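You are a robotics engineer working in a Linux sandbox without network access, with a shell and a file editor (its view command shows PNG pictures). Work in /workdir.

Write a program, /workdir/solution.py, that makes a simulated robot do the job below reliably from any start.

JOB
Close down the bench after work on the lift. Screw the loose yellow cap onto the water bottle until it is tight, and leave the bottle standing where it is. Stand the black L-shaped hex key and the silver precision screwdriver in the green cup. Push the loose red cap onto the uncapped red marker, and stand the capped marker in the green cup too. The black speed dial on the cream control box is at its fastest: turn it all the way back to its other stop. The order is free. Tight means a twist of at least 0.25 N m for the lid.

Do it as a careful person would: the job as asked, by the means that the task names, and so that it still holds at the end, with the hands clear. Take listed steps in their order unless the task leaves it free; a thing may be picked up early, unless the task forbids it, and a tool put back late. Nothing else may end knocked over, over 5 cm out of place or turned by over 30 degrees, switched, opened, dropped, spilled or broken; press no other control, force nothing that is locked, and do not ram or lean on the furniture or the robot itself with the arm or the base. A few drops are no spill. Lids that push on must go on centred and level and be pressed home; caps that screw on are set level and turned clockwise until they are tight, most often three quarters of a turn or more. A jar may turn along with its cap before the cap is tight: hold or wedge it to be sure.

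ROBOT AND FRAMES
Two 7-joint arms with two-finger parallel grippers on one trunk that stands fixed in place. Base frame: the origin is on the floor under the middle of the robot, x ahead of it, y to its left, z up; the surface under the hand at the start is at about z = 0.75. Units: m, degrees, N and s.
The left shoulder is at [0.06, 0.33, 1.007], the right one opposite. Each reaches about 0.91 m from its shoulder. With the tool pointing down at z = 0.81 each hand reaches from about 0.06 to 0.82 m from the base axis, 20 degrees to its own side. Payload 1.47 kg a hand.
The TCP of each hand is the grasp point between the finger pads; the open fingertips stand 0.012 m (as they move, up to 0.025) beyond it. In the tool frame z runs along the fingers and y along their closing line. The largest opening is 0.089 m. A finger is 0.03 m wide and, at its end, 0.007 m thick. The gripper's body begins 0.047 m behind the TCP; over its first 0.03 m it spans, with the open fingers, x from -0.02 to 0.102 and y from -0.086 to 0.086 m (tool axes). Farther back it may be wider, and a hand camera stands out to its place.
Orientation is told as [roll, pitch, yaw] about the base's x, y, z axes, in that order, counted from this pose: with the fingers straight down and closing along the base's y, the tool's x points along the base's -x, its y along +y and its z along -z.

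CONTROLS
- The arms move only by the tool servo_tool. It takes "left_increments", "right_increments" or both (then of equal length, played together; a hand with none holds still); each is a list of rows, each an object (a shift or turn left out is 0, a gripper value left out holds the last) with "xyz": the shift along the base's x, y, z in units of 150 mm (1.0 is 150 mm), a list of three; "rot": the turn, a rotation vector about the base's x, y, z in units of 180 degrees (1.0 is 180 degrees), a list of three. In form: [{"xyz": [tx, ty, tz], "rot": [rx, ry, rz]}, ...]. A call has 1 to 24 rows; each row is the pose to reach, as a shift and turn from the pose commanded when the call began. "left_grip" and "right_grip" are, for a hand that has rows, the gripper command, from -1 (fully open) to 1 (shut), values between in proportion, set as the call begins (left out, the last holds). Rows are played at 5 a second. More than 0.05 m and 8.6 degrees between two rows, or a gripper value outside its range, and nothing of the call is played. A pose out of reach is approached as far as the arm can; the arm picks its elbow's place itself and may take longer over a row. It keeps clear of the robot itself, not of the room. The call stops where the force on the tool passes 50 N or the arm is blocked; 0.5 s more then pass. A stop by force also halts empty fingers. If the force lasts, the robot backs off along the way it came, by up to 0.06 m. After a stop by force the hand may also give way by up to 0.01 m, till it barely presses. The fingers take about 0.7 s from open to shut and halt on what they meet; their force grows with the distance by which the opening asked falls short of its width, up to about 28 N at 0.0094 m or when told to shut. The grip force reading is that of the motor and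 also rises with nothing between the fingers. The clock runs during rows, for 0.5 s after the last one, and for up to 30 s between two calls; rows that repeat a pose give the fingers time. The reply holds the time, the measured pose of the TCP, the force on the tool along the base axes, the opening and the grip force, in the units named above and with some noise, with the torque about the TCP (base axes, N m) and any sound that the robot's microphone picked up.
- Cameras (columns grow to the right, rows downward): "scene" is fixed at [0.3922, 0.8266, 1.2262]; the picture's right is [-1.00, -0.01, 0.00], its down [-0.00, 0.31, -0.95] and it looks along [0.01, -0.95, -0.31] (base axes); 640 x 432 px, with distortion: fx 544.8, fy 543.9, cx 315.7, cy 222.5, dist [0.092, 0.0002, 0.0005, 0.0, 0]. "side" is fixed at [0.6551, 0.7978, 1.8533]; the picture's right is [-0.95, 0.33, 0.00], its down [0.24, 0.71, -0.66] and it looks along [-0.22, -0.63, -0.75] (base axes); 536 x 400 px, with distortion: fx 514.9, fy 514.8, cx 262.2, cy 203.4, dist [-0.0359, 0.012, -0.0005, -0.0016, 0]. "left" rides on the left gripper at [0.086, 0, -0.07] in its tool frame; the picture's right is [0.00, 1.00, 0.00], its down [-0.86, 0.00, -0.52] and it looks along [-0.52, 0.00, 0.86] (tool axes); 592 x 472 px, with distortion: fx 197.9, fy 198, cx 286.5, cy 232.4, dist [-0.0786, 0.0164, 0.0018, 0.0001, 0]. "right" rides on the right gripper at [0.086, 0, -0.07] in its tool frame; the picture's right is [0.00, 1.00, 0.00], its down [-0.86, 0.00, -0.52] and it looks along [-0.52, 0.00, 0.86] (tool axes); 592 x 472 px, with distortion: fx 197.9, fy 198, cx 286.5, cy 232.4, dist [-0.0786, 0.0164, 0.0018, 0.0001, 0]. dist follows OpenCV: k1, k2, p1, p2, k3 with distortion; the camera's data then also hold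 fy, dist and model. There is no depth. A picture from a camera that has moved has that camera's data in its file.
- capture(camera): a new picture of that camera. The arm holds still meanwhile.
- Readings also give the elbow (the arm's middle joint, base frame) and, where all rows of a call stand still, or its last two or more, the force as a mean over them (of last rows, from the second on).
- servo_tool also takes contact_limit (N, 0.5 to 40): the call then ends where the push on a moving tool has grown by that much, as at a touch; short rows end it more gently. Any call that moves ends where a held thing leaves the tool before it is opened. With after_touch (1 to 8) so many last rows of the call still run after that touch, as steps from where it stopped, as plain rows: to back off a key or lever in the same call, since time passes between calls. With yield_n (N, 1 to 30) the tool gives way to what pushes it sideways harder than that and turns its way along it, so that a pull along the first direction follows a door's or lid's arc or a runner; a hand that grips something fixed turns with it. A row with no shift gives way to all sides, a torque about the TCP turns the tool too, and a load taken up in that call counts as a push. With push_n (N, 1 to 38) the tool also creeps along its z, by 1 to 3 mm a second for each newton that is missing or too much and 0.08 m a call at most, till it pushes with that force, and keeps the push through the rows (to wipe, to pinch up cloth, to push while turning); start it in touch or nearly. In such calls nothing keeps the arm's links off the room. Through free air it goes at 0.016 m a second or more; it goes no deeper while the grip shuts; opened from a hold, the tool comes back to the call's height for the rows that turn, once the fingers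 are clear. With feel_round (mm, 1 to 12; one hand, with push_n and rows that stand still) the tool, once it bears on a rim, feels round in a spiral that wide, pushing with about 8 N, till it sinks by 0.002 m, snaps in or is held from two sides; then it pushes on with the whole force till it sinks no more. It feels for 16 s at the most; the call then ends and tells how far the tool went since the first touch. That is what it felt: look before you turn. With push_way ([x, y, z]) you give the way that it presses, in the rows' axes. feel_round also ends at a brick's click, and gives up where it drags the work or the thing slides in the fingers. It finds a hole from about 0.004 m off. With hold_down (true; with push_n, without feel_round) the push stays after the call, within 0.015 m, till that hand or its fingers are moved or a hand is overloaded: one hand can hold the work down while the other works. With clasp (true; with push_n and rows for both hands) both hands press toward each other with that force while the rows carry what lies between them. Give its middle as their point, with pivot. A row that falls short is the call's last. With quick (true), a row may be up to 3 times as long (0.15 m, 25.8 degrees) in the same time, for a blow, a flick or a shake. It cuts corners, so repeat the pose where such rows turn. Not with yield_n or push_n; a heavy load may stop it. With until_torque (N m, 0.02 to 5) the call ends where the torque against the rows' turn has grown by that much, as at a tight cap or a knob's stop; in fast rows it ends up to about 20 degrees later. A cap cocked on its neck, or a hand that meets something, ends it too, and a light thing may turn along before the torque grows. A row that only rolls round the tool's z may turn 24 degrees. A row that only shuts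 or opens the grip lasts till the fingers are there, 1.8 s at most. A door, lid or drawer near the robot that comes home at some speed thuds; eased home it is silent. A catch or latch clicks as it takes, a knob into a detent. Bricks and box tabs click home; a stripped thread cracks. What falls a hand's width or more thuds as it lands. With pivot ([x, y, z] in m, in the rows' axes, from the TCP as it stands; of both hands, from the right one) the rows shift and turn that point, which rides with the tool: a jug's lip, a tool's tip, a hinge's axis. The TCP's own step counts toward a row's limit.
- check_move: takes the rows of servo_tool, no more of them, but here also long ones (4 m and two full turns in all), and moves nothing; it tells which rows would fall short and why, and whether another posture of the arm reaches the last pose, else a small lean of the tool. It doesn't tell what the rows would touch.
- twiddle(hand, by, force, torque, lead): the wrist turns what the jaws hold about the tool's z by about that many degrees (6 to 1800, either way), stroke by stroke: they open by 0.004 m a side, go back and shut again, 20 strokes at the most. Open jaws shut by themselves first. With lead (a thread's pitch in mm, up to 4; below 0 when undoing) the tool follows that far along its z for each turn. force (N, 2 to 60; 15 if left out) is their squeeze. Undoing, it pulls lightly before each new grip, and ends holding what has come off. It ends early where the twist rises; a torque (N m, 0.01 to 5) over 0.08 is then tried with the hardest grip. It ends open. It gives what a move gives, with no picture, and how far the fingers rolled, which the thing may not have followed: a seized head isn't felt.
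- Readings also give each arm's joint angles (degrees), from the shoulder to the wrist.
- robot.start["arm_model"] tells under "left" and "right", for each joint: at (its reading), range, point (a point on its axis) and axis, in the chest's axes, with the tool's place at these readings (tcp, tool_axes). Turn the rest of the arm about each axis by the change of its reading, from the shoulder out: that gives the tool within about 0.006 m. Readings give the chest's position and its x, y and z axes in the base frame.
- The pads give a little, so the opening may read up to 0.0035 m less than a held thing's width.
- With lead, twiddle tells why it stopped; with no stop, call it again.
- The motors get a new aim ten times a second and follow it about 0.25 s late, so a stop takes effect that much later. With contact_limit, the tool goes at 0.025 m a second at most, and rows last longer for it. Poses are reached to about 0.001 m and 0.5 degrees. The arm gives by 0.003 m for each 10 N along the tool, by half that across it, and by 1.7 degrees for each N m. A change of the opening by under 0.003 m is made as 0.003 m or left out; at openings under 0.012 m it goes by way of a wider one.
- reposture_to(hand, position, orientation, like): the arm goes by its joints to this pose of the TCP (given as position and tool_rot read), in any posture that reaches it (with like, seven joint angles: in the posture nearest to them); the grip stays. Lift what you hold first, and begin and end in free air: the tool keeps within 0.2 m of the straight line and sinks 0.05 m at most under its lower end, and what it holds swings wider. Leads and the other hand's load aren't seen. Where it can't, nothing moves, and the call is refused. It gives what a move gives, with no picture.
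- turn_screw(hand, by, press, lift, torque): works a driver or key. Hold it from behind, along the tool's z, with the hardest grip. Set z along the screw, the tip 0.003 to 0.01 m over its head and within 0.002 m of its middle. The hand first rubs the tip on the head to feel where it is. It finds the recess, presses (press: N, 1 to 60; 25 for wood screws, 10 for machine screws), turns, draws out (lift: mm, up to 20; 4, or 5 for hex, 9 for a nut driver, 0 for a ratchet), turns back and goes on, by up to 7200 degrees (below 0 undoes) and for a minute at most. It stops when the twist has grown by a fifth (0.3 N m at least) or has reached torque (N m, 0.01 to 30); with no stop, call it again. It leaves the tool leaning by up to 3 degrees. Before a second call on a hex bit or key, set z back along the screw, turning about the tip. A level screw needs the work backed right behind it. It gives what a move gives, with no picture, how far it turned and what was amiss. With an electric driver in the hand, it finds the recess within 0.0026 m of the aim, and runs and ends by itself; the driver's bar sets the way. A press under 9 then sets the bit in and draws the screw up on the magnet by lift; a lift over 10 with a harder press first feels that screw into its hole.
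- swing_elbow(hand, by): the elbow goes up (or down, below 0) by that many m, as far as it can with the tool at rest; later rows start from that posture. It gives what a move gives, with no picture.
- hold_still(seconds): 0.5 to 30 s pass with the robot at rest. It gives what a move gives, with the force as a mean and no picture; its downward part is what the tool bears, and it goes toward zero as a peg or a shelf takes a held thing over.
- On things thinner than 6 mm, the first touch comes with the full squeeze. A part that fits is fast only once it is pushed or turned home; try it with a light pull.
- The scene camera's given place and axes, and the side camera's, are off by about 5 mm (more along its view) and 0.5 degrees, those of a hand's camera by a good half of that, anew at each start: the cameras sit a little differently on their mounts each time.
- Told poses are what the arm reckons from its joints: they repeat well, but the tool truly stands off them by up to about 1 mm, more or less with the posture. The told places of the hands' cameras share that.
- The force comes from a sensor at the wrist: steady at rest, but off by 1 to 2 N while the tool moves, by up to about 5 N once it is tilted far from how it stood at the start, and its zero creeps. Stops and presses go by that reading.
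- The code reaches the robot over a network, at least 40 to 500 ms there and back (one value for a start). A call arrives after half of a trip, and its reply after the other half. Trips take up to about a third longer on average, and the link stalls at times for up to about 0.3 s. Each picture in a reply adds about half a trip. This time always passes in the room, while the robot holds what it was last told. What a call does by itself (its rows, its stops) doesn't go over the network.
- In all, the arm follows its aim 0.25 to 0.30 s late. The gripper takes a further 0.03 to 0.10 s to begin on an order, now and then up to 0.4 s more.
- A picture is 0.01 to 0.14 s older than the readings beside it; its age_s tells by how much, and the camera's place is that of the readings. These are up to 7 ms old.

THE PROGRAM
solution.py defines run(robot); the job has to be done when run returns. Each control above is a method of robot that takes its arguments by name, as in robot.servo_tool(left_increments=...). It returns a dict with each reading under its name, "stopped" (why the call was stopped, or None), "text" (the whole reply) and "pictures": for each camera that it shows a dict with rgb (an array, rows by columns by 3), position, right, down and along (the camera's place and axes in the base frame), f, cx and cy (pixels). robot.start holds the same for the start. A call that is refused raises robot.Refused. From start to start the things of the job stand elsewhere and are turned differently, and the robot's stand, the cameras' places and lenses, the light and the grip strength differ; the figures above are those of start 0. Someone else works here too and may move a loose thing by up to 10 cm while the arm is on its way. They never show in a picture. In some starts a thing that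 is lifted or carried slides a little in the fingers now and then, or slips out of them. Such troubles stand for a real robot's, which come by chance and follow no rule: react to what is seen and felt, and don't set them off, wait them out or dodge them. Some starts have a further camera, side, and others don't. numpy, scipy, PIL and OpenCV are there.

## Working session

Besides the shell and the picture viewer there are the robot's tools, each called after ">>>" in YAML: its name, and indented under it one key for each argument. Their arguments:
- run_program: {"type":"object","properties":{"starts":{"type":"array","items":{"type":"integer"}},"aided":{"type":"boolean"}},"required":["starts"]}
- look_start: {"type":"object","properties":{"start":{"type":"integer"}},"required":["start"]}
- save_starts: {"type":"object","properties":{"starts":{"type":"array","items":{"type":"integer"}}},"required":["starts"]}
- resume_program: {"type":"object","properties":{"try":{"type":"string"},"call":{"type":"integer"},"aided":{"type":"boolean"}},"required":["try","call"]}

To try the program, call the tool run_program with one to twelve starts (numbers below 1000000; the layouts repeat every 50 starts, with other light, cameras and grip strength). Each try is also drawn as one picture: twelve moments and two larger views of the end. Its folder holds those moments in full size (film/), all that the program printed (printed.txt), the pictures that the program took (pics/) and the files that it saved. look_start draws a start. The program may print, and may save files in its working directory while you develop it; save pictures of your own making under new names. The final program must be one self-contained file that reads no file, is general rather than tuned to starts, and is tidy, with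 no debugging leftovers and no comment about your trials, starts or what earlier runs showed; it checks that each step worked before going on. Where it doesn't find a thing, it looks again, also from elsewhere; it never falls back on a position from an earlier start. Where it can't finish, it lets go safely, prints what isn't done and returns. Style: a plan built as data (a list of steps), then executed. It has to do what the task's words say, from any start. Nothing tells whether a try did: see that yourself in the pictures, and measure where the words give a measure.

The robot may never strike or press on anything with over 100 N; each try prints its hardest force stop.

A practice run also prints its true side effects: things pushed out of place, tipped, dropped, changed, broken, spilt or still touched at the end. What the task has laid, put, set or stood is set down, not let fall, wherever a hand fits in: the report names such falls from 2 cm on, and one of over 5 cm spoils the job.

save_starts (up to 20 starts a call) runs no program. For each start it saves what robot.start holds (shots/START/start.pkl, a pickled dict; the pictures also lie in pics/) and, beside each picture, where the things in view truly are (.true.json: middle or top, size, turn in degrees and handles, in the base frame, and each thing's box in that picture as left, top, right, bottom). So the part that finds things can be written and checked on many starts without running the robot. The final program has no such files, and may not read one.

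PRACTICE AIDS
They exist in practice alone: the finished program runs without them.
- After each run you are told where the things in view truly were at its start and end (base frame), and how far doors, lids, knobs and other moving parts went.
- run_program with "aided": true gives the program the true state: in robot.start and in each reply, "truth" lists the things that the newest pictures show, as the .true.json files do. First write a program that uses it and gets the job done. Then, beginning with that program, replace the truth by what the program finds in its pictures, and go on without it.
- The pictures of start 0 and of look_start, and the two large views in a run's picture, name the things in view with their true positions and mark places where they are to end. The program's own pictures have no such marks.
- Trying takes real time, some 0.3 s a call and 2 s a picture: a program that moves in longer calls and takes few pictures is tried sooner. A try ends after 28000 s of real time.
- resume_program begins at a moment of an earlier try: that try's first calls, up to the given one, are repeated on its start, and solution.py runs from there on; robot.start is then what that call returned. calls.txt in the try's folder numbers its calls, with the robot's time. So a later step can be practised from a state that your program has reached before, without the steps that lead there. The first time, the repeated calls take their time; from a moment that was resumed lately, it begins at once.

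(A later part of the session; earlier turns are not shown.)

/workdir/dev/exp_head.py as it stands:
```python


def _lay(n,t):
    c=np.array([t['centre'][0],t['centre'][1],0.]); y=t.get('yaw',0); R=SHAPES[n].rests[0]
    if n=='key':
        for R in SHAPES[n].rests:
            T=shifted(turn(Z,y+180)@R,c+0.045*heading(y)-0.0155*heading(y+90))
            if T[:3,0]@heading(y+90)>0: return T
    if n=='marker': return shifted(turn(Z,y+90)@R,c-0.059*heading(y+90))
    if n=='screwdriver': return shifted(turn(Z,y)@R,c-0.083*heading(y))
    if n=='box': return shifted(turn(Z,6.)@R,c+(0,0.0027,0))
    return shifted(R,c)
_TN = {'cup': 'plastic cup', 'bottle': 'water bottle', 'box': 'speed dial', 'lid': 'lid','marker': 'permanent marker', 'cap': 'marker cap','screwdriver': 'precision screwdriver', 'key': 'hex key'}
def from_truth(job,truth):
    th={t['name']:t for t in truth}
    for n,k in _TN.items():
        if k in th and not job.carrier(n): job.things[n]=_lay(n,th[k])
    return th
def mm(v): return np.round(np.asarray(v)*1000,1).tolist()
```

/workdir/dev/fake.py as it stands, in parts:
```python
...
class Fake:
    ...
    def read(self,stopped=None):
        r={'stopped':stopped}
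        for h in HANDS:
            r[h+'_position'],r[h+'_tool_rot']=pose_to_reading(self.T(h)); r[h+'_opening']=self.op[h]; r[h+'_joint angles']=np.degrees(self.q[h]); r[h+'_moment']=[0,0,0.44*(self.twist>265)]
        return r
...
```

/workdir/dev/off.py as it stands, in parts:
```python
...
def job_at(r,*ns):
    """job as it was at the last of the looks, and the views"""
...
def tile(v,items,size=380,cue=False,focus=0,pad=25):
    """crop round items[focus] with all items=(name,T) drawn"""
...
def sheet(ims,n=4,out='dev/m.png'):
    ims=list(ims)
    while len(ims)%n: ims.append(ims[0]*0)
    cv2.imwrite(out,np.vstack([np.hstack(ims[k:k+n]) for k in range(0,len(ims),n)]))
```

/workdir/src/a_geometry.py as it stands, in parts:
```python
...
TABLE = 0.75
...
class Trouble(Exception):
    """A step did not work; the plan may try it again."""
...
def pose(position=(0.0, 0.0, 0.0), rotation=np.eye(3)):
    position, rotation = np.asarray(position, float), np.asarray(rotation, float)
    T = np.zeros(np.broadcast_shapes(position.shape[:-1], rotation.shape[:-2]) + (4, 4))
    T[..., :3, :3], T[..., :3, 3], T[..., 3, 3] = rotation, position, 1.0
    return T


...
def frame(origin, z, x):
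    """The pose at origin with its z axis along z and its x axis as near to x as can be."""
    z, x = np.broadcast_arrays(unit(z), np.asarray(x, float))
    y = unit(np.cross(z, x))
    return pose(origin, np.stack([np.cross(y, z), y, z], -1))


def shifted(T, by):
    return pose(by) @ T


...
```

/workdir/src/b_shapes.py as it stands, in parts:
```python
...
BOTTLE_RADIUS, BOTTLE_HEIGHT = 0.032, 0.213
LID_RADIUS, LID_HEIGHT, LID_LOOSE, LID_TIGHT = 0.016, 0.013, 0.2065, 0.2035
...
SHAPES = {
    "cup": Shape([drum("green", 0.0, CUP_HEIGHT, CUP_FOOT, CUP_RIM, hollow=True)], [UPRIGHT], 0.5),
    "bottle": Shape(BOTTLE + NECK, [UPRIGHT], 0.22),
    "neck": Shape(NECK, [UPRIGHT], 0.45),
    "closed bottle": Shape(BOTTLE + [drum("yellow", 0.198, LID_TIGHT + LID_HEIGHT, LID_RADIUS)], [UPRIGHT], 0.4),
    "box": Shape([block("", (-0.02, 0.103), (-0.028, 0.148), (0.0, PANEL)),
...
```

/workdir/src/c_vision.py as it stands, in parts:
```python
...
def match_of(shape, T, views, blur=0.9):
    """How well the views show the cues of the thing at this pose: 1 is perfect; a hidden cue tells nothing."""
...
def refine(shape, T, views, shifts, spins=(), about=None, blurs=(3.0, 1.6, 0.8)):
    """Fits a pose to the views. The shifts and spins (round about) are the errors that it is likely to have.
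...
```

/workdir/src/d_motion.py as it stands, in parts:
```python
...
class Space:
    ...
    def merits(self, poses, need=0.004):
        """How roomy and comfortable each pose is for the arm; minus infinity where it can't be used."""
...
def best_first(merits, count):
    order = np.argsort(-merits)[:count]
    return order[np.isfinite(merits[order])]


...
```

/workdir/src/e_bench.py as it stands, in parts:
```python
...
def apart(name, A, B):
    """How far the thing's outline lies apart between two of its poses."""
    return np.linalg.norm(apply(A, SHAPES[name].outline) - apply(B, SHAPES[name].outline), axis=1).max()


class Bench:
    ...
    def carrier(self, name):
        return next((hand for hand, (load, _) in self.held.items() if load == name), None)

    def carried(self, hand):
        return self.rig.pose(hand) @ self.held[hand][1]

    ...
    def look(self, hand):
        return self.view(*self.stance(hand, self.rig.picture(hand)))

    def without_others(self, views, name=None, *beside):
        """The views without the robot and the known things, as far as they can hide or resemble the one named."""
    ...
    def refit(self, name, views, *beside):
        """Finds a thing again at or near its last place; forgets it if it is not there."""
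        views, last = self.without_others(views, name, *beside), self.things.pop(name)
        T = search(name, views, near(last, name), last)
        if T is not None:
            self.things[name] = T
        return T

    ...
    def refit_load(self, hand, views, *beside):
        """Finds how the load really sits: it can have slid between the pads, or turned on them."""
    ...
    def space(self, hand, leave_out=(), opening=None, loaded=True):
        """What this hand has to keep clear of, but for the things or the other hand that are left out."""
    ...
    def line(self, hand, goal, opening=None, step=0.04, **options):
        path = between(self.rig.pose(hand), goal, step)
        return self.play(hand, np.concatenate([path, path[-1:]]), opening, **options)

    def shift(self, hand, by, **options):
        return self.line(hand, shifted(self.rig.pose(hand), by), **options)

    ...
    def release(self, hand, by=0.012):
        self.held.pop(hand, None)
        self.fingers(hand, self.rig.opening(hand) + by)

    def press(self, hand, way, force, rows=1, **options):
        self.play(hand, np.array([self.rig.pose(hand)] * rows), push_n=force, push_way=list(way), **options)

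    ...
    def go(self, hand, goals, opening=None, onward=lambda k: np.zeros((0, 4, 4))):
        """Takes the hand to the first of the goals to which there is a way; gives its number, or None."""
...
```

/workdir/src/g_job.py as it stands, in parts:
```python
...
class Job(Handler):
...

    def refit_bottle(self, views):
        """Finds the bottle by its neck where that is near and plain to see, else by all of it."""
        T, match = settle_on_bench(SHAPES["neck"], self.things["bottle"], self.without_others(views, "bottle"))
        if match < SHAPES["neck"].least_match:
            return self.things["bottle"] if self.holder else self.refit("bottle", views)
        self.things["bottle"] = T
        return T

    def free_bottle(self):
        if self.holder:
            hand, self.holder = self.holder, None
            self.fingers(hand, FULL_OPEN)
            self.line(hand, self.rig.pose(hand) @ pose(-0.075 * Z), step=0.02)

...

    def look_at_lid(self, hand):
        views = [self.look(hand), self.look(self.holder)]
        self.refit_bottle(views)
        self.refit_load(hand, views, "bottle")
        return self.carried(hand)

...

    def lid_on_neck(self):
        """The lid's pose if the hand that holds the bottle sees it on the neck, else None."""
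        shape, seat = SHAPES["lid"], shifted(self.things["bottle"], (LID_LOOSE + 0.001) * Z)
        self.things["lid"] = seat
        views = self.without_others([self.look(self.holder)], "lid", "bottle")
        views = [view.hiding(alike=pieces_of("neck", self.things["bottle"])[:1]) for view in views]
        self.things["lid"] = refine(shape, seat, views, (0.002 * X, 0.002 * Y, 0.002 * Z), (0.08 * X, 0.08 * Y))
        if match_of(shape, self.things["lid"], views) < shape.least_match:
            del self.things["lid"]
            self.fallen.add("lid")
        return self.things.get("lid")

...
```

```bash
cd /workdir; grep -v "found \|clutter" runs/017_start1/log.txt | cut -c1-190 | sed -n 1,150p
```

```text
  0     0 survey
 10    30 close_bottle
 10    30  take lid
 12    50   close_in right lid
 13    50    refit lid at [701.0, -201.0, 756.0] err [0.6, -1.0, 0.5] tilt 0/0
 16    55    refit lid at [701.0, -201.0, 756.0] err [1.0, -1.5, 0.5] tilt 0/0
 19    62     . r 1 rows {'right_grip': 1.0} -> [700.4, -201.8, 779.4] op 31.6 F [0.0, 0.0, 0.1] M [0.0, 0.01, 0.0] None  []
 20    64  hold_bottle left
 23    73   neck at [403.0, -146.0, 856.0] err [-0.1, 0.3, 0.5] tilt 0/0
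 25    79   neck at [403.0, -144.0, 856.0] err [0.2, 1.7, 0.5] tilt 0/0
 28    87     . l 1 rows {'left_grip': 1.0} -> [405.6, -137.5, 875.1] op 60.9 F [0.6, 0.3, 0.2] M [-0.03, 0.02, -0.03] None  []
 28    87  seat_lid right
 32    96   neck at [404.0, -141.0, 856.0] err [0.6, 4.5, -0.5] tilt 0/0
 32    96   load lid match 0.71 at [402.0, -144.0, 983.0] err [-0.9, 1.1, -1.1] tilt 1/0 grip [1.0, 0.3, 30.7] [0.02, 0.0, -1.0]
 35   100   neck at [404.0, -141.0, 856.0] err [0.6, 4.5, -0.5] tilt 0/0
 35   100   load lid match 0.68 at [404.0, -141.0, 972.0] err [-0.5, 1.4, -1.6] tilt 0/1 grip [1.1, 0.7, 31.1] [0.02, -0.0, -1.0]
 37   104     . r 13 rows {'contact_limit': 3.0} -> [405.3, -143.6, 992.9] op 31.6 F [0.1, 0.1, 0.7] M [-0.02, 0.01, 0.0] stopped in row 6 (right hand): the force  []
 37   104   sits False [0.6, -0.7, 211.9] tilt 0.4
 38   114     . r 1 rows {'push_n': 8.0, 'push_way': [-0.0, -0.0, -1.0], 'feel_round': 4.0} -> [402.9, -146.4, 986.1] op 31.6 F [0.5, -0.3, 0.4] M [0.05, 0.01, 0.0] stopped in row 1 (right h
 40   114   neck at [404.0, -141.0, 856.0] err [1.6, 4.5, -0.5] tilt 0/0
 40   114   load lid match 0.65 at [402.0, -144.0, 961.0] err [-0.0, 1.9, -1.7] tilt 1/0 grip [1.3, 1.6, 31.4] [0.03, 0.0, -1.0]
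 40   114   sits False [-1.5, -2.6, 204.8] tilt 0.9
 43   118   neck at [403.0, -143.0, 856.0] err [0.9, 4.4, -0.5] tilt 0/0
 43   118   load lid match 0.68 at [402.0, -144.0, 975.0] err [-0.3, 1.7, -1.9] tilt 1/0 grip [1.4, 1.1, 31.3] [0.02, 0.0, -1.0]
 46   120   neck at [403.0, -143.0, 856.0] err [0.9, 4.4, -0.5] tilt 0/0
 46   120   load lid match 0.67 at [403.0, -143.0, 973.0] err [-0.7, 2.2, -2.2] tilt 0/1 grip [1.4, 1.2, 31.4] [0.02, 0.0, -1.0]
 48   125     . r 13 rows {'contact_limit': 3.0} -> [404.0, -144.7, 992.7] op 31.6 F [0.0, 0.1, 0.7] M [-0.02, 0.02, 0.0] stopped in row 6 (right hand): the force  []
 48   125   sits False [-0.1, 0.1, 211.4] tilt 0.2
 49   134     . r 1 rows {'push_n': 8.0, 'push_way': [-0.0, -0.0, -1.0], 'feel_round': 4.0} -> [402.8, -146.6, 986.3] op 31.6 F [0.6, 0.2, 0.2] M [0.1, -0.05, 0.02] stopped in row 1 (right h
 51   134   neck at [402.0, -144.0, 856.0] err [-0.1, 1.9, -0.5] tilt 0/0
 51   134   load lid match 0.72 at [398.0, -143.0, 967.0] err [-3.5, 2.7, 4.1] tilt 12/0 grip [6.0, 1.0, 25.8] [-0.18, 0.01, -0.98]
 51   134   sits False [-4.7, 1.3, 210.7] tilt 12.1
 54   138   neck at [402.0, -144.0, 856.0] err [-0.1, 2.9, -0.5] tilt 0/0
 54   138   load lid match 0.72 at [400.0, -145.0, 978.0] err [-2.0, 0.9, 1.0] tilt 10/0 grip [3.5, 0.0, 28.7] [-0.14, -0.01, -0.99]
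 57   141   neck at [402.0, -144.0, 856.0] err [-0.1, 2.9, -0.5] tilt 0/0
 57   141   load lid match 0.63 at [402.0, -145.0, 972.0] err [-1.9, 1.1, -0.4] tilt 8/10 grip [1.9, -0.0, 30.0] [-0.0, -0.01, -1.0]
 60   144   neck at [402.0, -144.0, 856.0] err [-0.1, 2.9, -0.5] tilt 0/0
 60   144   load lid match 0.68 at [403.0, -143.0, 972.0] err [-0.9, 0.8, -1.0] tilt 2/2 grip [1.7, 0.3, 30.6] [0.03, -0.01, -1.0]
 62   148     . r 13 rows {'contact_limit': 3.0} -> [404.5, -145.3, 992.6] op 31.6 F [-0.1, 0.1, 0.6] M [-0.02, 0.01, 0.01] stopped in row 5 (right hand): the force  []
 62   148   sits False [0.2, -0.1, 212.0] tilt 0.2
 63   154     . r 1 rows {'push_n': 8.0, 'push_way': [-0.0, -0.0, -1.0], 'feel_round': 4.0} -> [402.1, -146.8, 986.4] op 31.3 F [0.3, -0.2, 0.5] M [0.05, -0.07, 0.01] stopped in row 1 (right
 65   154   neck at [403.0, -141.0, 856.0] err [1.8, 5.8, -0.5] tilt 0/0
 65   154   load lid match 0.64 at [401.0, -144.0, 961.0] err [-1.3, 2.7, -1.7] tilt 1/0 grip [1.3, 1.8, 31.6] [0.04, -0.01, -1.0]
 65   154   sits False [-2.1, -3.2, 204.8] tilt 0.6
 66   158   TROUBLE the lid does not sink onto the neck
 66   158  TROUBLE the lid does not sink onto the neck
 66   158 recover
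 68   161 close_bottle
 68   161  hold_bottle left
 73   179   neck at [401.0, -147.0, 856.0] err [-0.3, 1.3, 0.5] tilt 0/0
 75   185   neck at [407.0, -142.0, 856.0] err [5.8, 5.6, 0.5] tilt 0/0
 78   193     . l 1 rows {'left_grip': 1.0} -> [412.3, -138.5, 872.8] op 60.9 F [1.0, -0.9, -0.4] M [-0.07, 0.07, -0.14] None  []
 78   193  seat_lid right
 82   205   neck at [407.0, -142.0, 856.0] err [6.8, 5.6, -0.5] tilt 0/0
 82   205   load lid match 0.62 at [407.0, -143.0, 984.0] err [0.8, 1.6, -2.5] tilt 1/1 grip [0.8, 1.3, 31.8] [0.01, -0.0, -1.0]
 85   208   neck at [407.0, -142.0, 856.0] err [6.8, 5.6, -0.5] tilt 0/0
 85   208   load lid match 0.60 at [407.0, -142.0, 972.0] err [0.7, 1.7, -1.6] tilt 0/1 grip [0.8, 0.6, 31.5] [0.02, -0.0, -1.0]
 87   213     . r 13 rows {'contact_limit': 3.0} -> [407.0, -144.0, 992.9] op 31.3 F [0.0, 0.0, 0.7] M [-0.01, 0.01, 0.01] stopped in row 7 (right hand): the force  []
 87   213   sits False [-0.1, -0.4, 211.4] tilt 0.6
 88   231     . r 1 rows {'push_n': 8.0, 'push_way': [-0.0, -0.0, -1.0], 'feel_round': 4.0} -> [407.6, -144.3, 992.7] op 31.3 F [0.8, 1.6, 7.9] M [0.03, 0.07, -0.02] None  []
 90   231   neck at [407.0, -142.0, 856.0] err [6.8, 5.6, -0.5] tilt 0/0
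 90   231   load lid match 0.59 at [408.0, -143.0, 968.0] err [0.6, 1.2, -1.8] tilt 0/0 grip [0.8, 0.6, 31.0] [0.02, 0.01, -1.0]
 90   231   sits False [0.8, -0.3, 211.7] tilt 0.1
 93   234   neck at [407.0, -142.0, 856.0] err [6.8, 5.6, -0.5] tilt 0/0
 93   234   load lid match 0.63 at [406.0, -144.0, 977.0] err [1.0, 1.8, -1.4] tilt 1/0 grip [0.7, 0.7, 31.4] [0.01, 0.01, -1.0]
 96   237   neck at [407.0, -142.0, 856.0] err [6.8, 5.6, -0.5] tilt 0/0
 96   237   load lid match 0.62 at [407.0, -142.0, 972.0] err [0.5, 1.0, -2.1] tilt 0/0 grip [0.7, 0.9, 31.6] [0.01, 0.01, -1.0]
 98   242     . r 13 rows {'contact_limit': 3.0} -> [406.7, -144.2, 992.7] op 31.3 F [0.0, 0.0, 0.5] M [-0.02, 0.01, 0.01] stopped in row 7 (right hand): the force  []
 98   242   sits False [0.3, -0.3, 211.2] tilt 0.0
 99   259     . r 1 rows {'push_n': 8.0, 'push_way': [-0.0, -0.0, -1.0], 'feel_round': 4.0} -> [407.1, -144.4, 992.6] op 31.3 F [1.1, 0.9, 7.4] M [0.06, 0.05, -0.01] None  []
101   259   neck at [407.0, -142.0, 856.0] err [6.8, 5.6, -0.5] tilt 0/0
101   259   load lid match 0.58 at [407.0, -143.0, 968.0] err [0.5, 1.0, -1.8] tilt 0/1 grip [0.9, 0.6, 30.9] [0.01, 0.01, -1.0]
101   259   sits False [0.6, -0.6, 211.7] tilt 0.1
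104   263   neck at [407.0, -142.0, 856.0] err [6.8, 5.6, -0.5] tilt 0/0
104   263   load lid match 0.63 at [406.0, -144.0, 977.0] err [0.7, 0.9, -1.4] tilt 0/1 grip [0.8, 0.5, 31.4] [-0.0, 0.02, -1.0]
107   266   neck at [407.0, -142.0, 856.0] err [6.8, 5.6, 0.5] tilt 0/0
107   266   load lid match 0.62 at [407.0, -142.0, 973.0] err [0.3, 1.1, -2.3] tilt 1/1 grip [0.7, 0.9, 31.5] [-0.0, 0.02, -1.0]
109   270     . r 13 rows {'contact_limit': 3.0} -> [406.5, -144.1, 993.0] op 31.3 F [-0.1, 0.1, 0.8] M [0.0, 0.0, 0.01] stopped in row 6 (right hand): the force  []
109   270   sits False [0.5, -0.5, 211.5] tilt 0.1
110   288     . r 1 rows {'push_n': 8.0, 'push_way': [-0.0, -0.0, -1.0], 'feel_round': 4.0} -> [406.7, -144.1, 992.9] op 31.3 F [0.5, 0.4, 7.6] M [0.02, 0.05, 0.0] None  []
112   288   neck at [407.0, -142.0, 856.0] err [6.8, 5.6, 0.5] tilt 0/0
112   288   load lid match 0.58 at [408.0, -143.0, 968.0] err [0.9, 1.3, -1.8] tilt 1/1 grip [0.8, 0.9, 31.2] [-0.01, 0.02, -1.0]
112   288   sits False [1.1, -0.2, 211.7] tilt 0.6
113   291   TROUBLE the lid does not sink onto the neck
113   291  TROUBLE the lid does not sink onto the neck
113   291 recover
115   295 close_bottle
115   295  hold_bottle left
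118   304   neck at [401.0, -147.0, 856.0] err [0.7, 0.5, 0.5] tilt 0/0
120   310   neck at [400.0, -147.0, 856.0] err [0.5, 1.3, 0.5] tilt 0/0
123   318     . l 1 rows {'left_grip': 1.0} -> [405.3, -141.1, 872.9] op 59.8 F [1.6, -0.5, 2.0] M [-0.09, 0.15, -0.19] None  []
123   318  seat_lid right
127   326   neck at [400.0, -147.0, 856.0] err [0.5, 1.3, -0.5] tilt 0/0
127   326   load lid match 0.41 at [400.0, -145.0, 985.0] err [0.0, -0.3, -1.0] tilt 0/1 grip [-1.0, 0.3, 30.2] [0.0, 0.02, -1.0]
130   330   neck at [404.0, -142.0, 856.0] err [3.6, 6.0, -0.5] tilt 0/0
130   330   load lid match 0.47 at [400.0, -146.0, 972.0] err [0.3, 0.5, -0.7] tilt 1/1 grip [-1.3, -0.1, 30.4] [-0.0, 0.02, -1.0]
133   333   neck at [401.0, -146.0, 856.0] err [0.7, 2.3, -0.5] tilt 0/0
133   333   load lid match 0.47 at [403.0, -141.0, 972.0] err [0.5, 0.6, -1.2] tilt 1/0 grip [-1.3, -0.4, 31.0] [-0.01, 0.02, -1.0]
135   338     . r 13 rows {'contact_limit': 3.0} -> [402.4, -146.1, 992.3] op 31.3 F [0.1, -0.2, 0.5] M [0.01, 0.03, 0.01] stopped in row 7 (right hand): the force  []
135   338   sits False [0.3, 0.2, 211.3] tilt 0.1
136   345     . r 1 rows {'push_n': 8.0, 'push_way': [-0.0, -0.0, -1.0], 'feel_round': 4.0} -> [400.8, -147.3, 986.4] op 31.3 F [0.4, -0.7, 1.0] M [0.05, -0.04, 0.01] stopped in row 1 (right
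138   345   neck at [402.0, -143.0, 856.0] err [2.3, 5.5, -0.5] tilt 0/1
138   345   load lid match 0.43 at [400.0, -146.0, 962.0] err [0.2, 1.4, -0.8] tilt 1/1 grip [-1.3, -1.6, 30.7] [-0.01, 0.01, -1.0]
138   345   sits False [-2.1, -3.1, 205.7] tilt 0.8
141   348   neck at [400.0, -145.0, 856.0] err [1.1, 3.6, -0.5] tilt 0/1
141   348   load lid match 0.49 at [400.0, -146.0, 975.0] err [0.1, 1.3, -1.5] tilt 1/1 grip [-1.2, -1.3, 31.0] [-0.02, 0.01, -1.0]
144   351   neck at [403.0, -142.0, 856.0] err [3.1, 6.3, -0.5] tilt 0/1
144   351   load lid match 0.47 at [400.0, -146.0, 973.0] err [0.1, 1.1, -1.2] tilt 0/0 grip [-1.1, -1.2, 31.2] [-0.02, 0.01, -1.0]
147   354   neck at [403.0, -142.0, 856.0] err [3.1, 6.3, -0.5] tilt 0/1
147   354   load lid match 0.47 at [402.0, -142.0, 973.0] err [0.5, 1.3, -1.3] tilt 0/0 grip [-1.0, -1.3, 31.3] [-0.02, 0.02, -1.0]
149   358     . r 13 rows {'contact_limit': 3.0} -> [405.1, -142.9, 992.9] op 31.3 F [0.0, 0.0, 0.4] M [0.0, 0.03, 0.0] stopped in row 6 (right hand): the force  []
149   358   sits False [1.4, 0.2, 211.6] tilt 0.4
150   376     . r 1 rows {'push_n': 8.0, 'push_way': [-0.0, -0.0, -1.0], 'feel_round': 4.0} -> [404.6, -143.0, 992.8] op 31.3 F [1.4, -0.1, 7.7] M [-0.07, 0.04, 0.01] None  []
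152   376   neck at [403.0, -142.0, 856.0] err [4.1, 7.3, -0.5] tilt 0/0
152   376   load lid match 0.43 at [404.0, -141.0, 968.0] err [0.9, 1.7, -1.9] tilt 1/0 grip [-1.3, -1.3, 31.2] [-0.02, 0.02, -1.0]
152   376   sits False [1.0, 0.4, 211.6] tilt 0.7
155   379   neck at [403.0, -141.0, 856.0] err [4.4, 7.7, -0.5] tilt 0/0
155   379   load lid match 0.48 at [402.0, -142.0, 977.0] err [0.9, 0.9, -1.1] tilt 0/1 grip [-1.0, -1.3, 31.4] [-0.02, 0.02, -1.0]
158   382   neck at [403.0, -141.0, 856.0] err [4.4, 7.7, -0.5] tilt 0/0
158   382   load lid match 0.46 at [404.0, -141.0, 972.0] err [0.8, 1.6, -2.0] tilt 1/1 grip [-1.1, -1.5, 31.6] [-0.02, 0.03, -1.0]
160   387     . r 13 rows {'contact_limit': 3.0} -> [404.5, -142.6, 992.6] op 31.3 F [-0.2, 0.0, 0.9] M [-0.01, 0.01, 0.01] stopped in row 7 (right hand): the force  []
160   387   sits False [-0.0, 0.2, 211.0] tilt 0.3
161   405     . r 1 rows {'push_n': 8.0, 'push_way': [-0.0, -0.0, -1.0], 'feel_round': 4.0} -> [404.7, -142.5, 992.3] op 31.3 F [1.5, -0.5, 7.7] M [-0.07, 0.03, 0.0] None  []
163   405   neck at [403.0, -141.0, 856.0] err [4.4, 7.7, -0.5] tilt 0/0
163   405   load lid match 0.42 at [404.0, -141.0, 968.0] err [0.6, 1.0, -1.5] tilt 0/1 grip [-1.2, -1.4, 31.3] [-0.02, 0.03, -1.0]
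163   405   sits False [0.2, 0.3, 211.0] tilt 0.4
164   408   TROUBLE the lid does not sink onto the neck
164   408  TROUBLE the lid does not sink onto the neck
164   408 recover
166   411 close_bottle
166   411  hold_bottle left
169   420   neck at [399.0, -148.0, 856.0] err [-0.8, 1.4, 0.5] tilt 0/0
171   425   neck at [396.0, -151.0, 856.0] err [-3.8, -1.8, 0.5] tilt 0/0
174   434     . l 1 rows {'left_grip': 1.0} -> [402.3, -146.6, 871.7] op 60.9 F [1.2, -0.3, 0.1] M [-0.04, 0.03, -0.16] None  []
174   434  seat_lid right
178   442   neck at [395.0, -151.0, 856.0] err [-3.6, -1.9, -0.5] tilt 0/0
178   442   load lid match 0.58 at [396.0, -150.0, 985.0] err [0.0, -0.8, -2.5] tilt 2/1 grip [-0.2, -1.0, 31.7] [-0.05, 0.04, -1.0]
181   445   neck at [400.0, -148.0, 856.0] err [1.1, 1.5, -0.5] tilt 0/0
181   445   load lid match 0.60 at [395.0, -150.0, 973.0] err [0.0, -0.0, -1.7] tilt 1/2 grip [0.9, -0.6, 31.1] [-0.04, 0.04, -1.0]
184   448   neck at [391.0, -154.0, 856.0] err [-8.4, -5.3, -0.5] tilt 0/0
184   448   load lid match 0.60 at [401.0, -147.0, 972.0] err [0.6, 1.1, -2.1] tilt 0/2 grip [1.2, -0.1, 31.4] [-0.04, 0.04, -1.0]
186   454     . r 13 rows {'contact_limit': 3.0} -> [390.0, -155.1, 992.4] op 31.3 F [-0.1, 0.1, 0.7] M [0.02, 0.02, 0.01] stopped in row 8 (right hand): the force  []
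186   454   sits False [0.2, 0.0, 211.0] tilt 0.3
187   471     . r 1 rows {'push_n': 8.0, 'push_way': [-0.0, -0.0, -1.0], 'feel_round': 4.0} -> [390.6, -155.3, 991.8] op 31.3 F [-0.8, 1.1, 8.3] M [0.13, 0.0, 0.01] None  []
189   471   neck at [390.0, -155.0, 856.0] err [-9.8, -5.5, 0.5] tilt 0/0
189   471   load lid match 0.57 at [392.0, -154.0, 968.0] err [-0.1, 0.8, -1.3] tilt 1/3 grip [1.1, 0.2, 30.6] [-0.03, 0.04, -1.0]
189   471   sits False [1.8, 0.4, 211.2] tilt 1.1
192   475   neck at [387.0, -157.0, 856.0] err [-13.0, -7.9, -0.5] tilt 0/0
192   475   load lid match 0.64 at [390.0, -156.0, 976.0] err [0.1, 1.1, -2.1] tilt 0/2 grip [1.0, 0.2, 30.7] [-0.02, 0.04, -1.0]
195   478   neck at [387.0, -157.0, 856.0] err [-13.0, -7.9, -0.5] tilt 0/0
```

```bash
cd /workdir; python - <<'E'
import re
p='src/g_job.py'; s=open(p).read()
a=s.index('    def refit_bottle(self, views):'); b=s.index('    def free_bottle(self):')
s=s[:a]+'''    def refit_bottle(self, views):
        """Finds the bottle by its neck where that is near and plain to see, else, if it stands free, by all of it."""
        neck, cleared = SHAPES["neck"], self.without_others(views, "bottle")
        T = refine(neck, self.things["bottle"], cleared, (0.003 * X, 0.003 * Y, 0.001 * Z))
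        if match_of(neck, T, cleared) > neck.least_match:
            self.things["bottle"] = shifted(T, (TABLE - T[2, 3]) * Z)
        elif not self.holder:
            return self.refit("bottle", views)
        return self.things["bottle"]

'''+s[b:]
a=s.index('    def look_at_lid(self, hand):'); b=s.index('    def lid_on_neck(self):')
s=s[:a]+'''    def look_at_lid(self, hand, and_neck=False):
        views = [self.look(hand), self.look(self.holder)]
        if and_neck:
            self.refit_bottle(views)
        self.refit_load(hand, views, "bottle")
        return self.carried(hand)

    def sits_well(self, lid):
        offset = lid[:3, 3] - self.things["bottle"][:3, 3]
        return np.linalg.norm(offset[:2]) < 0.006 and offset[2] < LID_LOOSE + 0.0025 and lid[2, 2] > 0.993

    def seat_lid(self, hand):
        """Sets the held lid level on the neck and lets go of it."""
        seats = self.seats(self.held[hand][1], 0.022)
        across = abs(seats[:, :3, 0] @ self.rig.pose(self.holder)[:3, 1])
        best = best_first(self.space(hand).merits(seats) + 2 * across, 8)
        if self.go(hand, seats[best], onward=lambda k: shifted(seats[best[k]], -0.032 * Z)[None]) is None:
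            raise Trouble("found no way to bring the lid to the bottle")
        for reach in (4.0, 5.0, 7.0):
            for looks in range(3):
                lid = self.look_at_lid(hand, and_neck=looks == 0)
                level = frame(self.things["bottle"][:3, 3] + (BOTTLE_HEIGHT + 0.003) * Z, Z, lid[:3, 0])
                self.line(hand, level @ np.linalg.inv(self.held[hand][1]), step=0.004, contact_limit=3.0)
                if apart("lid", lid, level) < 0.002:
                    break
            self.shift(hand, -0.014 * Z, step=0.0012, contact_limit=3.0)
            if not self.sits_well(self.carried(hand)):
                self.press(hand, -Z, 8.0, feel_round=reach)
            if self.sits_well(self.look_at_lid(hand)):
                self.things["lid"], self.lid_turn = self.carried(hand), 0.0
                return self.release(hand)
            self.shift(hand, 0.025 * Z, step=0.004)
        raise Trouble("the lid does not sink onto the neck")

'''+s[b:]
open(p,'w').write(s)
E
grep -n "cap_marker" runs/017_start*/log.txt; grep -v "found \|clutter" runs/017_start0/log.txt | cut -c1-200 | awk '/cap_marker/{f=1} f' | head -90
```

```text
runs/017_start0/log.txt:120:141   351 cap_marker
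runs/017_start1/log.txt:268:351   988 cap_marker
runs/017_start1/log.txt:327:412  1111 cap_marker
141   351 cap_marker
141   351  take marker
143   362   close_in right marker
144   362    refit marker at [450.0, 101.0, 759.0] err [1.3, 0.6, 0.0] dyaw 0.3
147   366    refit marker at [450.0, 100.0, 759.0] err [1.3, -0.0, 0.0] dyaw -0.2
150   371     . r 1 rows {'right_grip': 1.0} -> [432.6, 99.9, 780.7] op 17.7 F [0.9, -0.7, 1.0] M [0.06, 0.0, 0.01] None  []
151   373  take cap
153   380   close_in left cap
154   380    refit cap at [370.0, 261.0, 773.0] err [-0.3, -0.0, 0.0] tilt 0/0
157   384    refit cap at [372.0, 261.0, 773.0] err [1.5, 0.3, 0.0] tilt 0/0
160   389     . l 1 rows {'left_grip': 1.0} -> [371.1, 261.5, 797.4] op 19.9 F [-0.5, 0.2, 0.2] M [-0.03, -0.09, 0.0] None  []
167   408  load marker match 0.89 at [483.0, 182.0, 915.0] err [0.4, -1.0, -1.0] dyaw -82.1 grip [-45.9, -0.2, 12.6] [0.98, 0.0, 0.22]
167   408  load cap match 0.86 at [494.0, 292.0, 943.0] err [0.1, -0.2, -0.7] dyaw -135.5 grip [-2.5, -0.1, 48.0] [0.05, -0.01, -1.0]
167   408  cap in marker frame [-2.7, 4.3, 149.8] [0.038, 0.059, 0.998]
168   410  aim moved 5.1
170   410  load marker match 0.89 at [483.0, 182.0, 915.0] err [0.5, -0.9, -1.0] dyaw -82.2 grip [-45.9, -0.2, 12.8] [0.98, 0.01, 0.22]
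170   410  load cap match 0.88 at [490.0, 271.0, 934.0] err [0.4, -1.0, 0.0] dyaw -145.3 grip [-2.7, 0.1, 48.4] [0.05, -0.01, -1.0]
170   410  cap in marker frame [-0.3, 0.3, 127.2] [-0.001, -0.001, 1.0]
171   412  aim moved 0.4
171   412  push_cap right left
172   415     . l 15 rows {'contact_limit': 3.0} -> [490.3, 276.9, 934.2] op 19.9 F [-0.2, 1.1, -0.5] M [-0.05, -0.03, 0.05] stopped in row 8 (left hand): the force   []
173   432     . l 1 rows {'push_n': 22.0, 'push_way': [-0.07, -0.98, -0.21], 'feel_round': 4.0} -> [487.7, 271.6, 930.3] op 19.9 F [1.9, 7.5, 2.1] M [-0.14, -0.05, 0.15] None  []
175   432   load marker match 0.92 at [484.0, 177.0, 909.0] err [0.7, -0.3, -3.5] dyaw -83.0 grip [-46.3, -0.3, 13.6] [0.97, 0.01, 0.23]
175   432   load cap match 0.86 at [488.0, 246.0, 925.0] err [0.0, -1.4, -0.9] dyaw -145.9 grip [-2.4, 0.4, 49.4] [0.03, -0.02, -1.0]
175   432   cap in marker frame [0.2, 3.3, 106.9] [0.037, 0.012, 0.999]
178   435  load marker match 0.87 at [484.0, 181.0, 914.0] err [-0.2, -0.7, -0.9] dyaw -82.3 grip [-45.7, -0.5, 12.9] [0.98, 0.01, 0.21]
178   435  load cap match 0.87 at [489.0, 285.0, 932.0] err [-0.2, -0.7, -0.3] dyaw -144.0 grip [-3.0, 0.3, 48.9] [0.05, -0.01, -1.0]
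178   435  cap in marker frame [0.9, -4.6, 141.5] [0.056, -0.011, 0.998]
179   436  aim moved 4.7
181   436  load marker match 0.88 at [484.0, 181.0, 914.0] err [-0.1, -1.2, -1.3] dyaw -82.3 grip [-46.1, -0.4, 12.7] [0.98, 0.01, 0.22]
181   436  load cap match 0.90 at [491.0, 272.0, 934.0] err [0.5, -0.1, -1.2] dyaw -146.9 grip [-2.5, 0.4, 48.3] [0.04, -0.01, -1.0]
181   436  cap in marker frame [0.6, 1.1, 129.5] [-0.012, -0.003, 1.0]
182   438  aim moved 1.3
184   438  load marker match 0.88 at [484.0, 181.0, 914.0] err [-0.1, 0.1, -1.4] dyaw -82.3 grip [-45.9, -0.4, 13.0] [0.98, 0.01, 0.22]
184   438  load cap match 0.88 at [490.0, 265.0, 931.0] err [0.4, 0.1, -0.7] dyaw -145.7 grip [-2.2, 0.4, 48.5] [0.04, -0.01, -1.0]
184   438  cap in marker frame [0.0, 0.1, 122.0] [-0.007, -0.003, 1.0]
185   440  aim moved 0.1
185   440  push_cap right left
186   442     . l 15 rows {'contact_limit': 3.0} -> [490.1, 275.3, 933.2] op 19.9 F [-0.1, 1.2, 0.1] M [-0.02, -0.04, 0.05] stopped in row 8 (left hand): the force   []
187   446     . l 1 rows {'push_n': 22.0, 'push_way': [-0.07, -0.98, -0.2], 'feel_round': 4.0} -> [492.0, 262.8, 927.5] op 19.9 F [0.1, 1.4, -0.3] M [-0.03, -0.05, 0.06] stopped in row 1 (left hand): 
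189   446   load marker match 0.92 at [489.0, 167.0, 906.0] err [-0.2, -1.1, -3.0] dyaw -82.5 grip [-46.3, -0.3, 13.8] [0.97, 0.0, 0.22]
189   446   load cap match 0.87 at [492.0, 237.0, 922.0] err [0.4, -0.9, -1.2] dyaw -143.9 grip [-2.1, 0.2, 49.2] [0.02, -0.01, -1.0]
189   446   cap in marker frame [1.3, 2.0, 108.0] [0.05, 0.028, 0.998]
192   449  load marker match 0.88 at [489.0, 167.0, 907.0] err [0.5, -0.7, -1.8] dyaw -82.6 grip [-45.8, 0.1, 13.3] [0.98, 0.0, 0.21]
192   449  load cap match 0.88 at [496.0, 281.0, 930.0] err [-0.0, -0.6, -1.2] dyaw -142.0 grip [-3.0, 0.0, 48.7] [0.05, -0.01, -1.0]
192   449  cap in marker frame [0.8, -0.5, 152.5] [0.082, 0.017, 0.996]
193   451  aim moved 0.9
195   451  load marker match 0.90 at [489.0, 167.0, 907.0] err [0.4, -1.1, -1.7] dyaw -82.6 grip [-46.0, -0.1, 13.1] [0.98, 0.0, 0.21]
195   451  load cap match 0.88 at [496.0, 258.0, 925.0] err [0.2, -0.4, -0.0] dyaw -147.5 grip [-2.5, -0.1, 48.4] [0.05, -0.01, -1.0]
195   451  cap in marker frame [0.6, 0.1, 128.6] [0.002, -0.001, 1.0]
196   453  aim moved 0.6
196   453  push_cap right left
197   455     . l 15 rows {'contact_limit': 3.0} -> [497.5, 261.9, 925.2] op 19.9 F [-0.3, 0.6, -0.2] M [-0.03, -0.04, 0.07] stopped in row 8 (left hand): the force   []
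198   466     . l 1 rows {'push_n': 22.0, 'push_way': [-0.08, -0.98, -0.19], 'feel_round': 4.0} -> [497.9, 232.7, 919.3] op 19.9 F [-0.3, 1.5, 0.3] M [-0.03, -0.02, -0.03] stopped in row 1 (left hand)
200   466   load marker match 0.79 at [493.0, 159.0, 908.0] err [1.4, 2.7, 4.8] dyaw -83.1 grip [-41.5, 0.2, 11.5] [0.99, -0.0, 0.16]
200   466   load cap match 0.80 at [498.0, 205.0, 913.0] err [2.2, -2.9, -0.9] dyaw -141.8 grip [-5.0, 0.1, 51.0] [0.08, -0.0, -1.0]
200   466   cap in marker frame [-3.1, -4.4, 82.8] [0.074, -0.008, 0.997]
200   466  keep_capped_marker right left
202   471 stand_in_cup capped marker
202   471  aim_over_cup left
206   484   load capped marker match 0.83 at [435.0, -17.0, 940.0] err [0.5, 0.9, 1.6] tilt 6/8 grip [-4.6, 1.9, 134.6] [0.06, -0.02, -1.0]
206   484   refit cup at [440.0, -17.0, 800.0] err [0.7, -0.2, 0.0] tilt 0/0
209   493    . l 14 rows {'contact_limit': 2.0} -> [434.4, -30.4, 890.3] op 19.9 F [0.1, 0.1, 1.0] M [-0.03, -0.01, 0.0] stopped in row 11 (left hand): the force  []
212   497  check_in_cup capped marker left
215   506   refit cup at [446.0, -9.0, 800.0] err [0.1, 0.6, 0.0] tilt 0/0
215   506   in cup capped marker at [440.0, -15.0, 815.0] err [2.5, 3.4, 1.9] tilt 2/0
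215   506 stand_in_cup screwdriver
215   506  take screwdriver
216   520   close_in left screwdriver
217   520    refit screwdriver at [410.0, -153.0, 759.0] err [1.2, -1.5, -0.2] dyaw 0.1
220   524    refit screwdriver at [457.0, -79.0, 759.0] err [53.8, 26.3, -0.2] dyaw 179.0
223   547   close_in left screwdriver
224   547    refit screwdriver at [446.0, -84.0, 759.0] err [42.9, 21.0, -0.2] dyaw -179.8
227   551    refit screwdriver at [438.0, -87.0, 759.0] err [35.3, 17.5, -0.2] dyaw -179.2
230   556     . l 1 rows {'left_grip': 1.0} -> [388.8, -116.1, 781.9] op 16.0 F [0.0, 0.6, 0.1] M [-0.08, -0.02, -0.05] None  []
231   558  aim_over_cup left
234   567   load screwdriver match 0.57 at [465.0, -4.0, 999.0] err [-1.2, -3.9, -33.4] tilt 8/94 grip [-24.6, -0.9, -13.4] [0.63, 0.0, 0.78]
234   567   refit cup at [448.0, -10.0, 800.0] err [1.6, 0.3, 0.0] tilt 0/0
241   584  check_in_cup screwdriver left
244   593   refit cup at [447.0, -10.0, 800.0] err [0.6, -0.2, 0.0] tilt 0/0
244   593   in cup screwdriver at [462.0, -4.0, 830.0] err [7.0, 4.5, -6.5] tilt 7/97
244   593 close_bottle
244   593  take lid
244   593   find_mouth lid
247   606    refit lid at [506.0, 310.0, 766.0] err [0.3, -0.2, 0.0] dyaw -1.6
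247   606    hollowness 0.01
247   606    TROUBLE could not look at the ends of the lid
247   606   TROUBLE could not look at the ends of the lid
247   606  TROUBLE could not look at the ends of the lid
247   606 recover
```

```bash
cd /workdir; cat > dev/t1.py <<'E'
exec(open('dev/off.py').read())
ims=[]
for d,ns in (('runs/017_start0',(169,170)),('runs/017_start0',(183,184)),('runs/017_start0',(194,195)),('runs/017_start0',(174,175))):
    rundir=lambda r:d
    job,vs=job_at(0,*ns); mh,ch=job.carrier('marker'),job.carrier('cap')
    for h in (mh,ch): job.refit_load(h,vs)
    M,C=job.carried(mh),job.carried(ch); print(ns,mm((np.linalg.inv(M)@C)[:3,3]))
    for v in vs: ims.append(tile(v,[('cap',C),('marker',M)],380,pad=45))
sheet(ims)
E
python dev/t1.py
```

```text
(169, 170) [0.1, -0.6, 126.7]
(183, 184) [-0.2, -1.2, 121.2]
(194, 195) [0.8, -1.1, 127.7]
(174, 175) [0.6, 3.1, 107.3]
```

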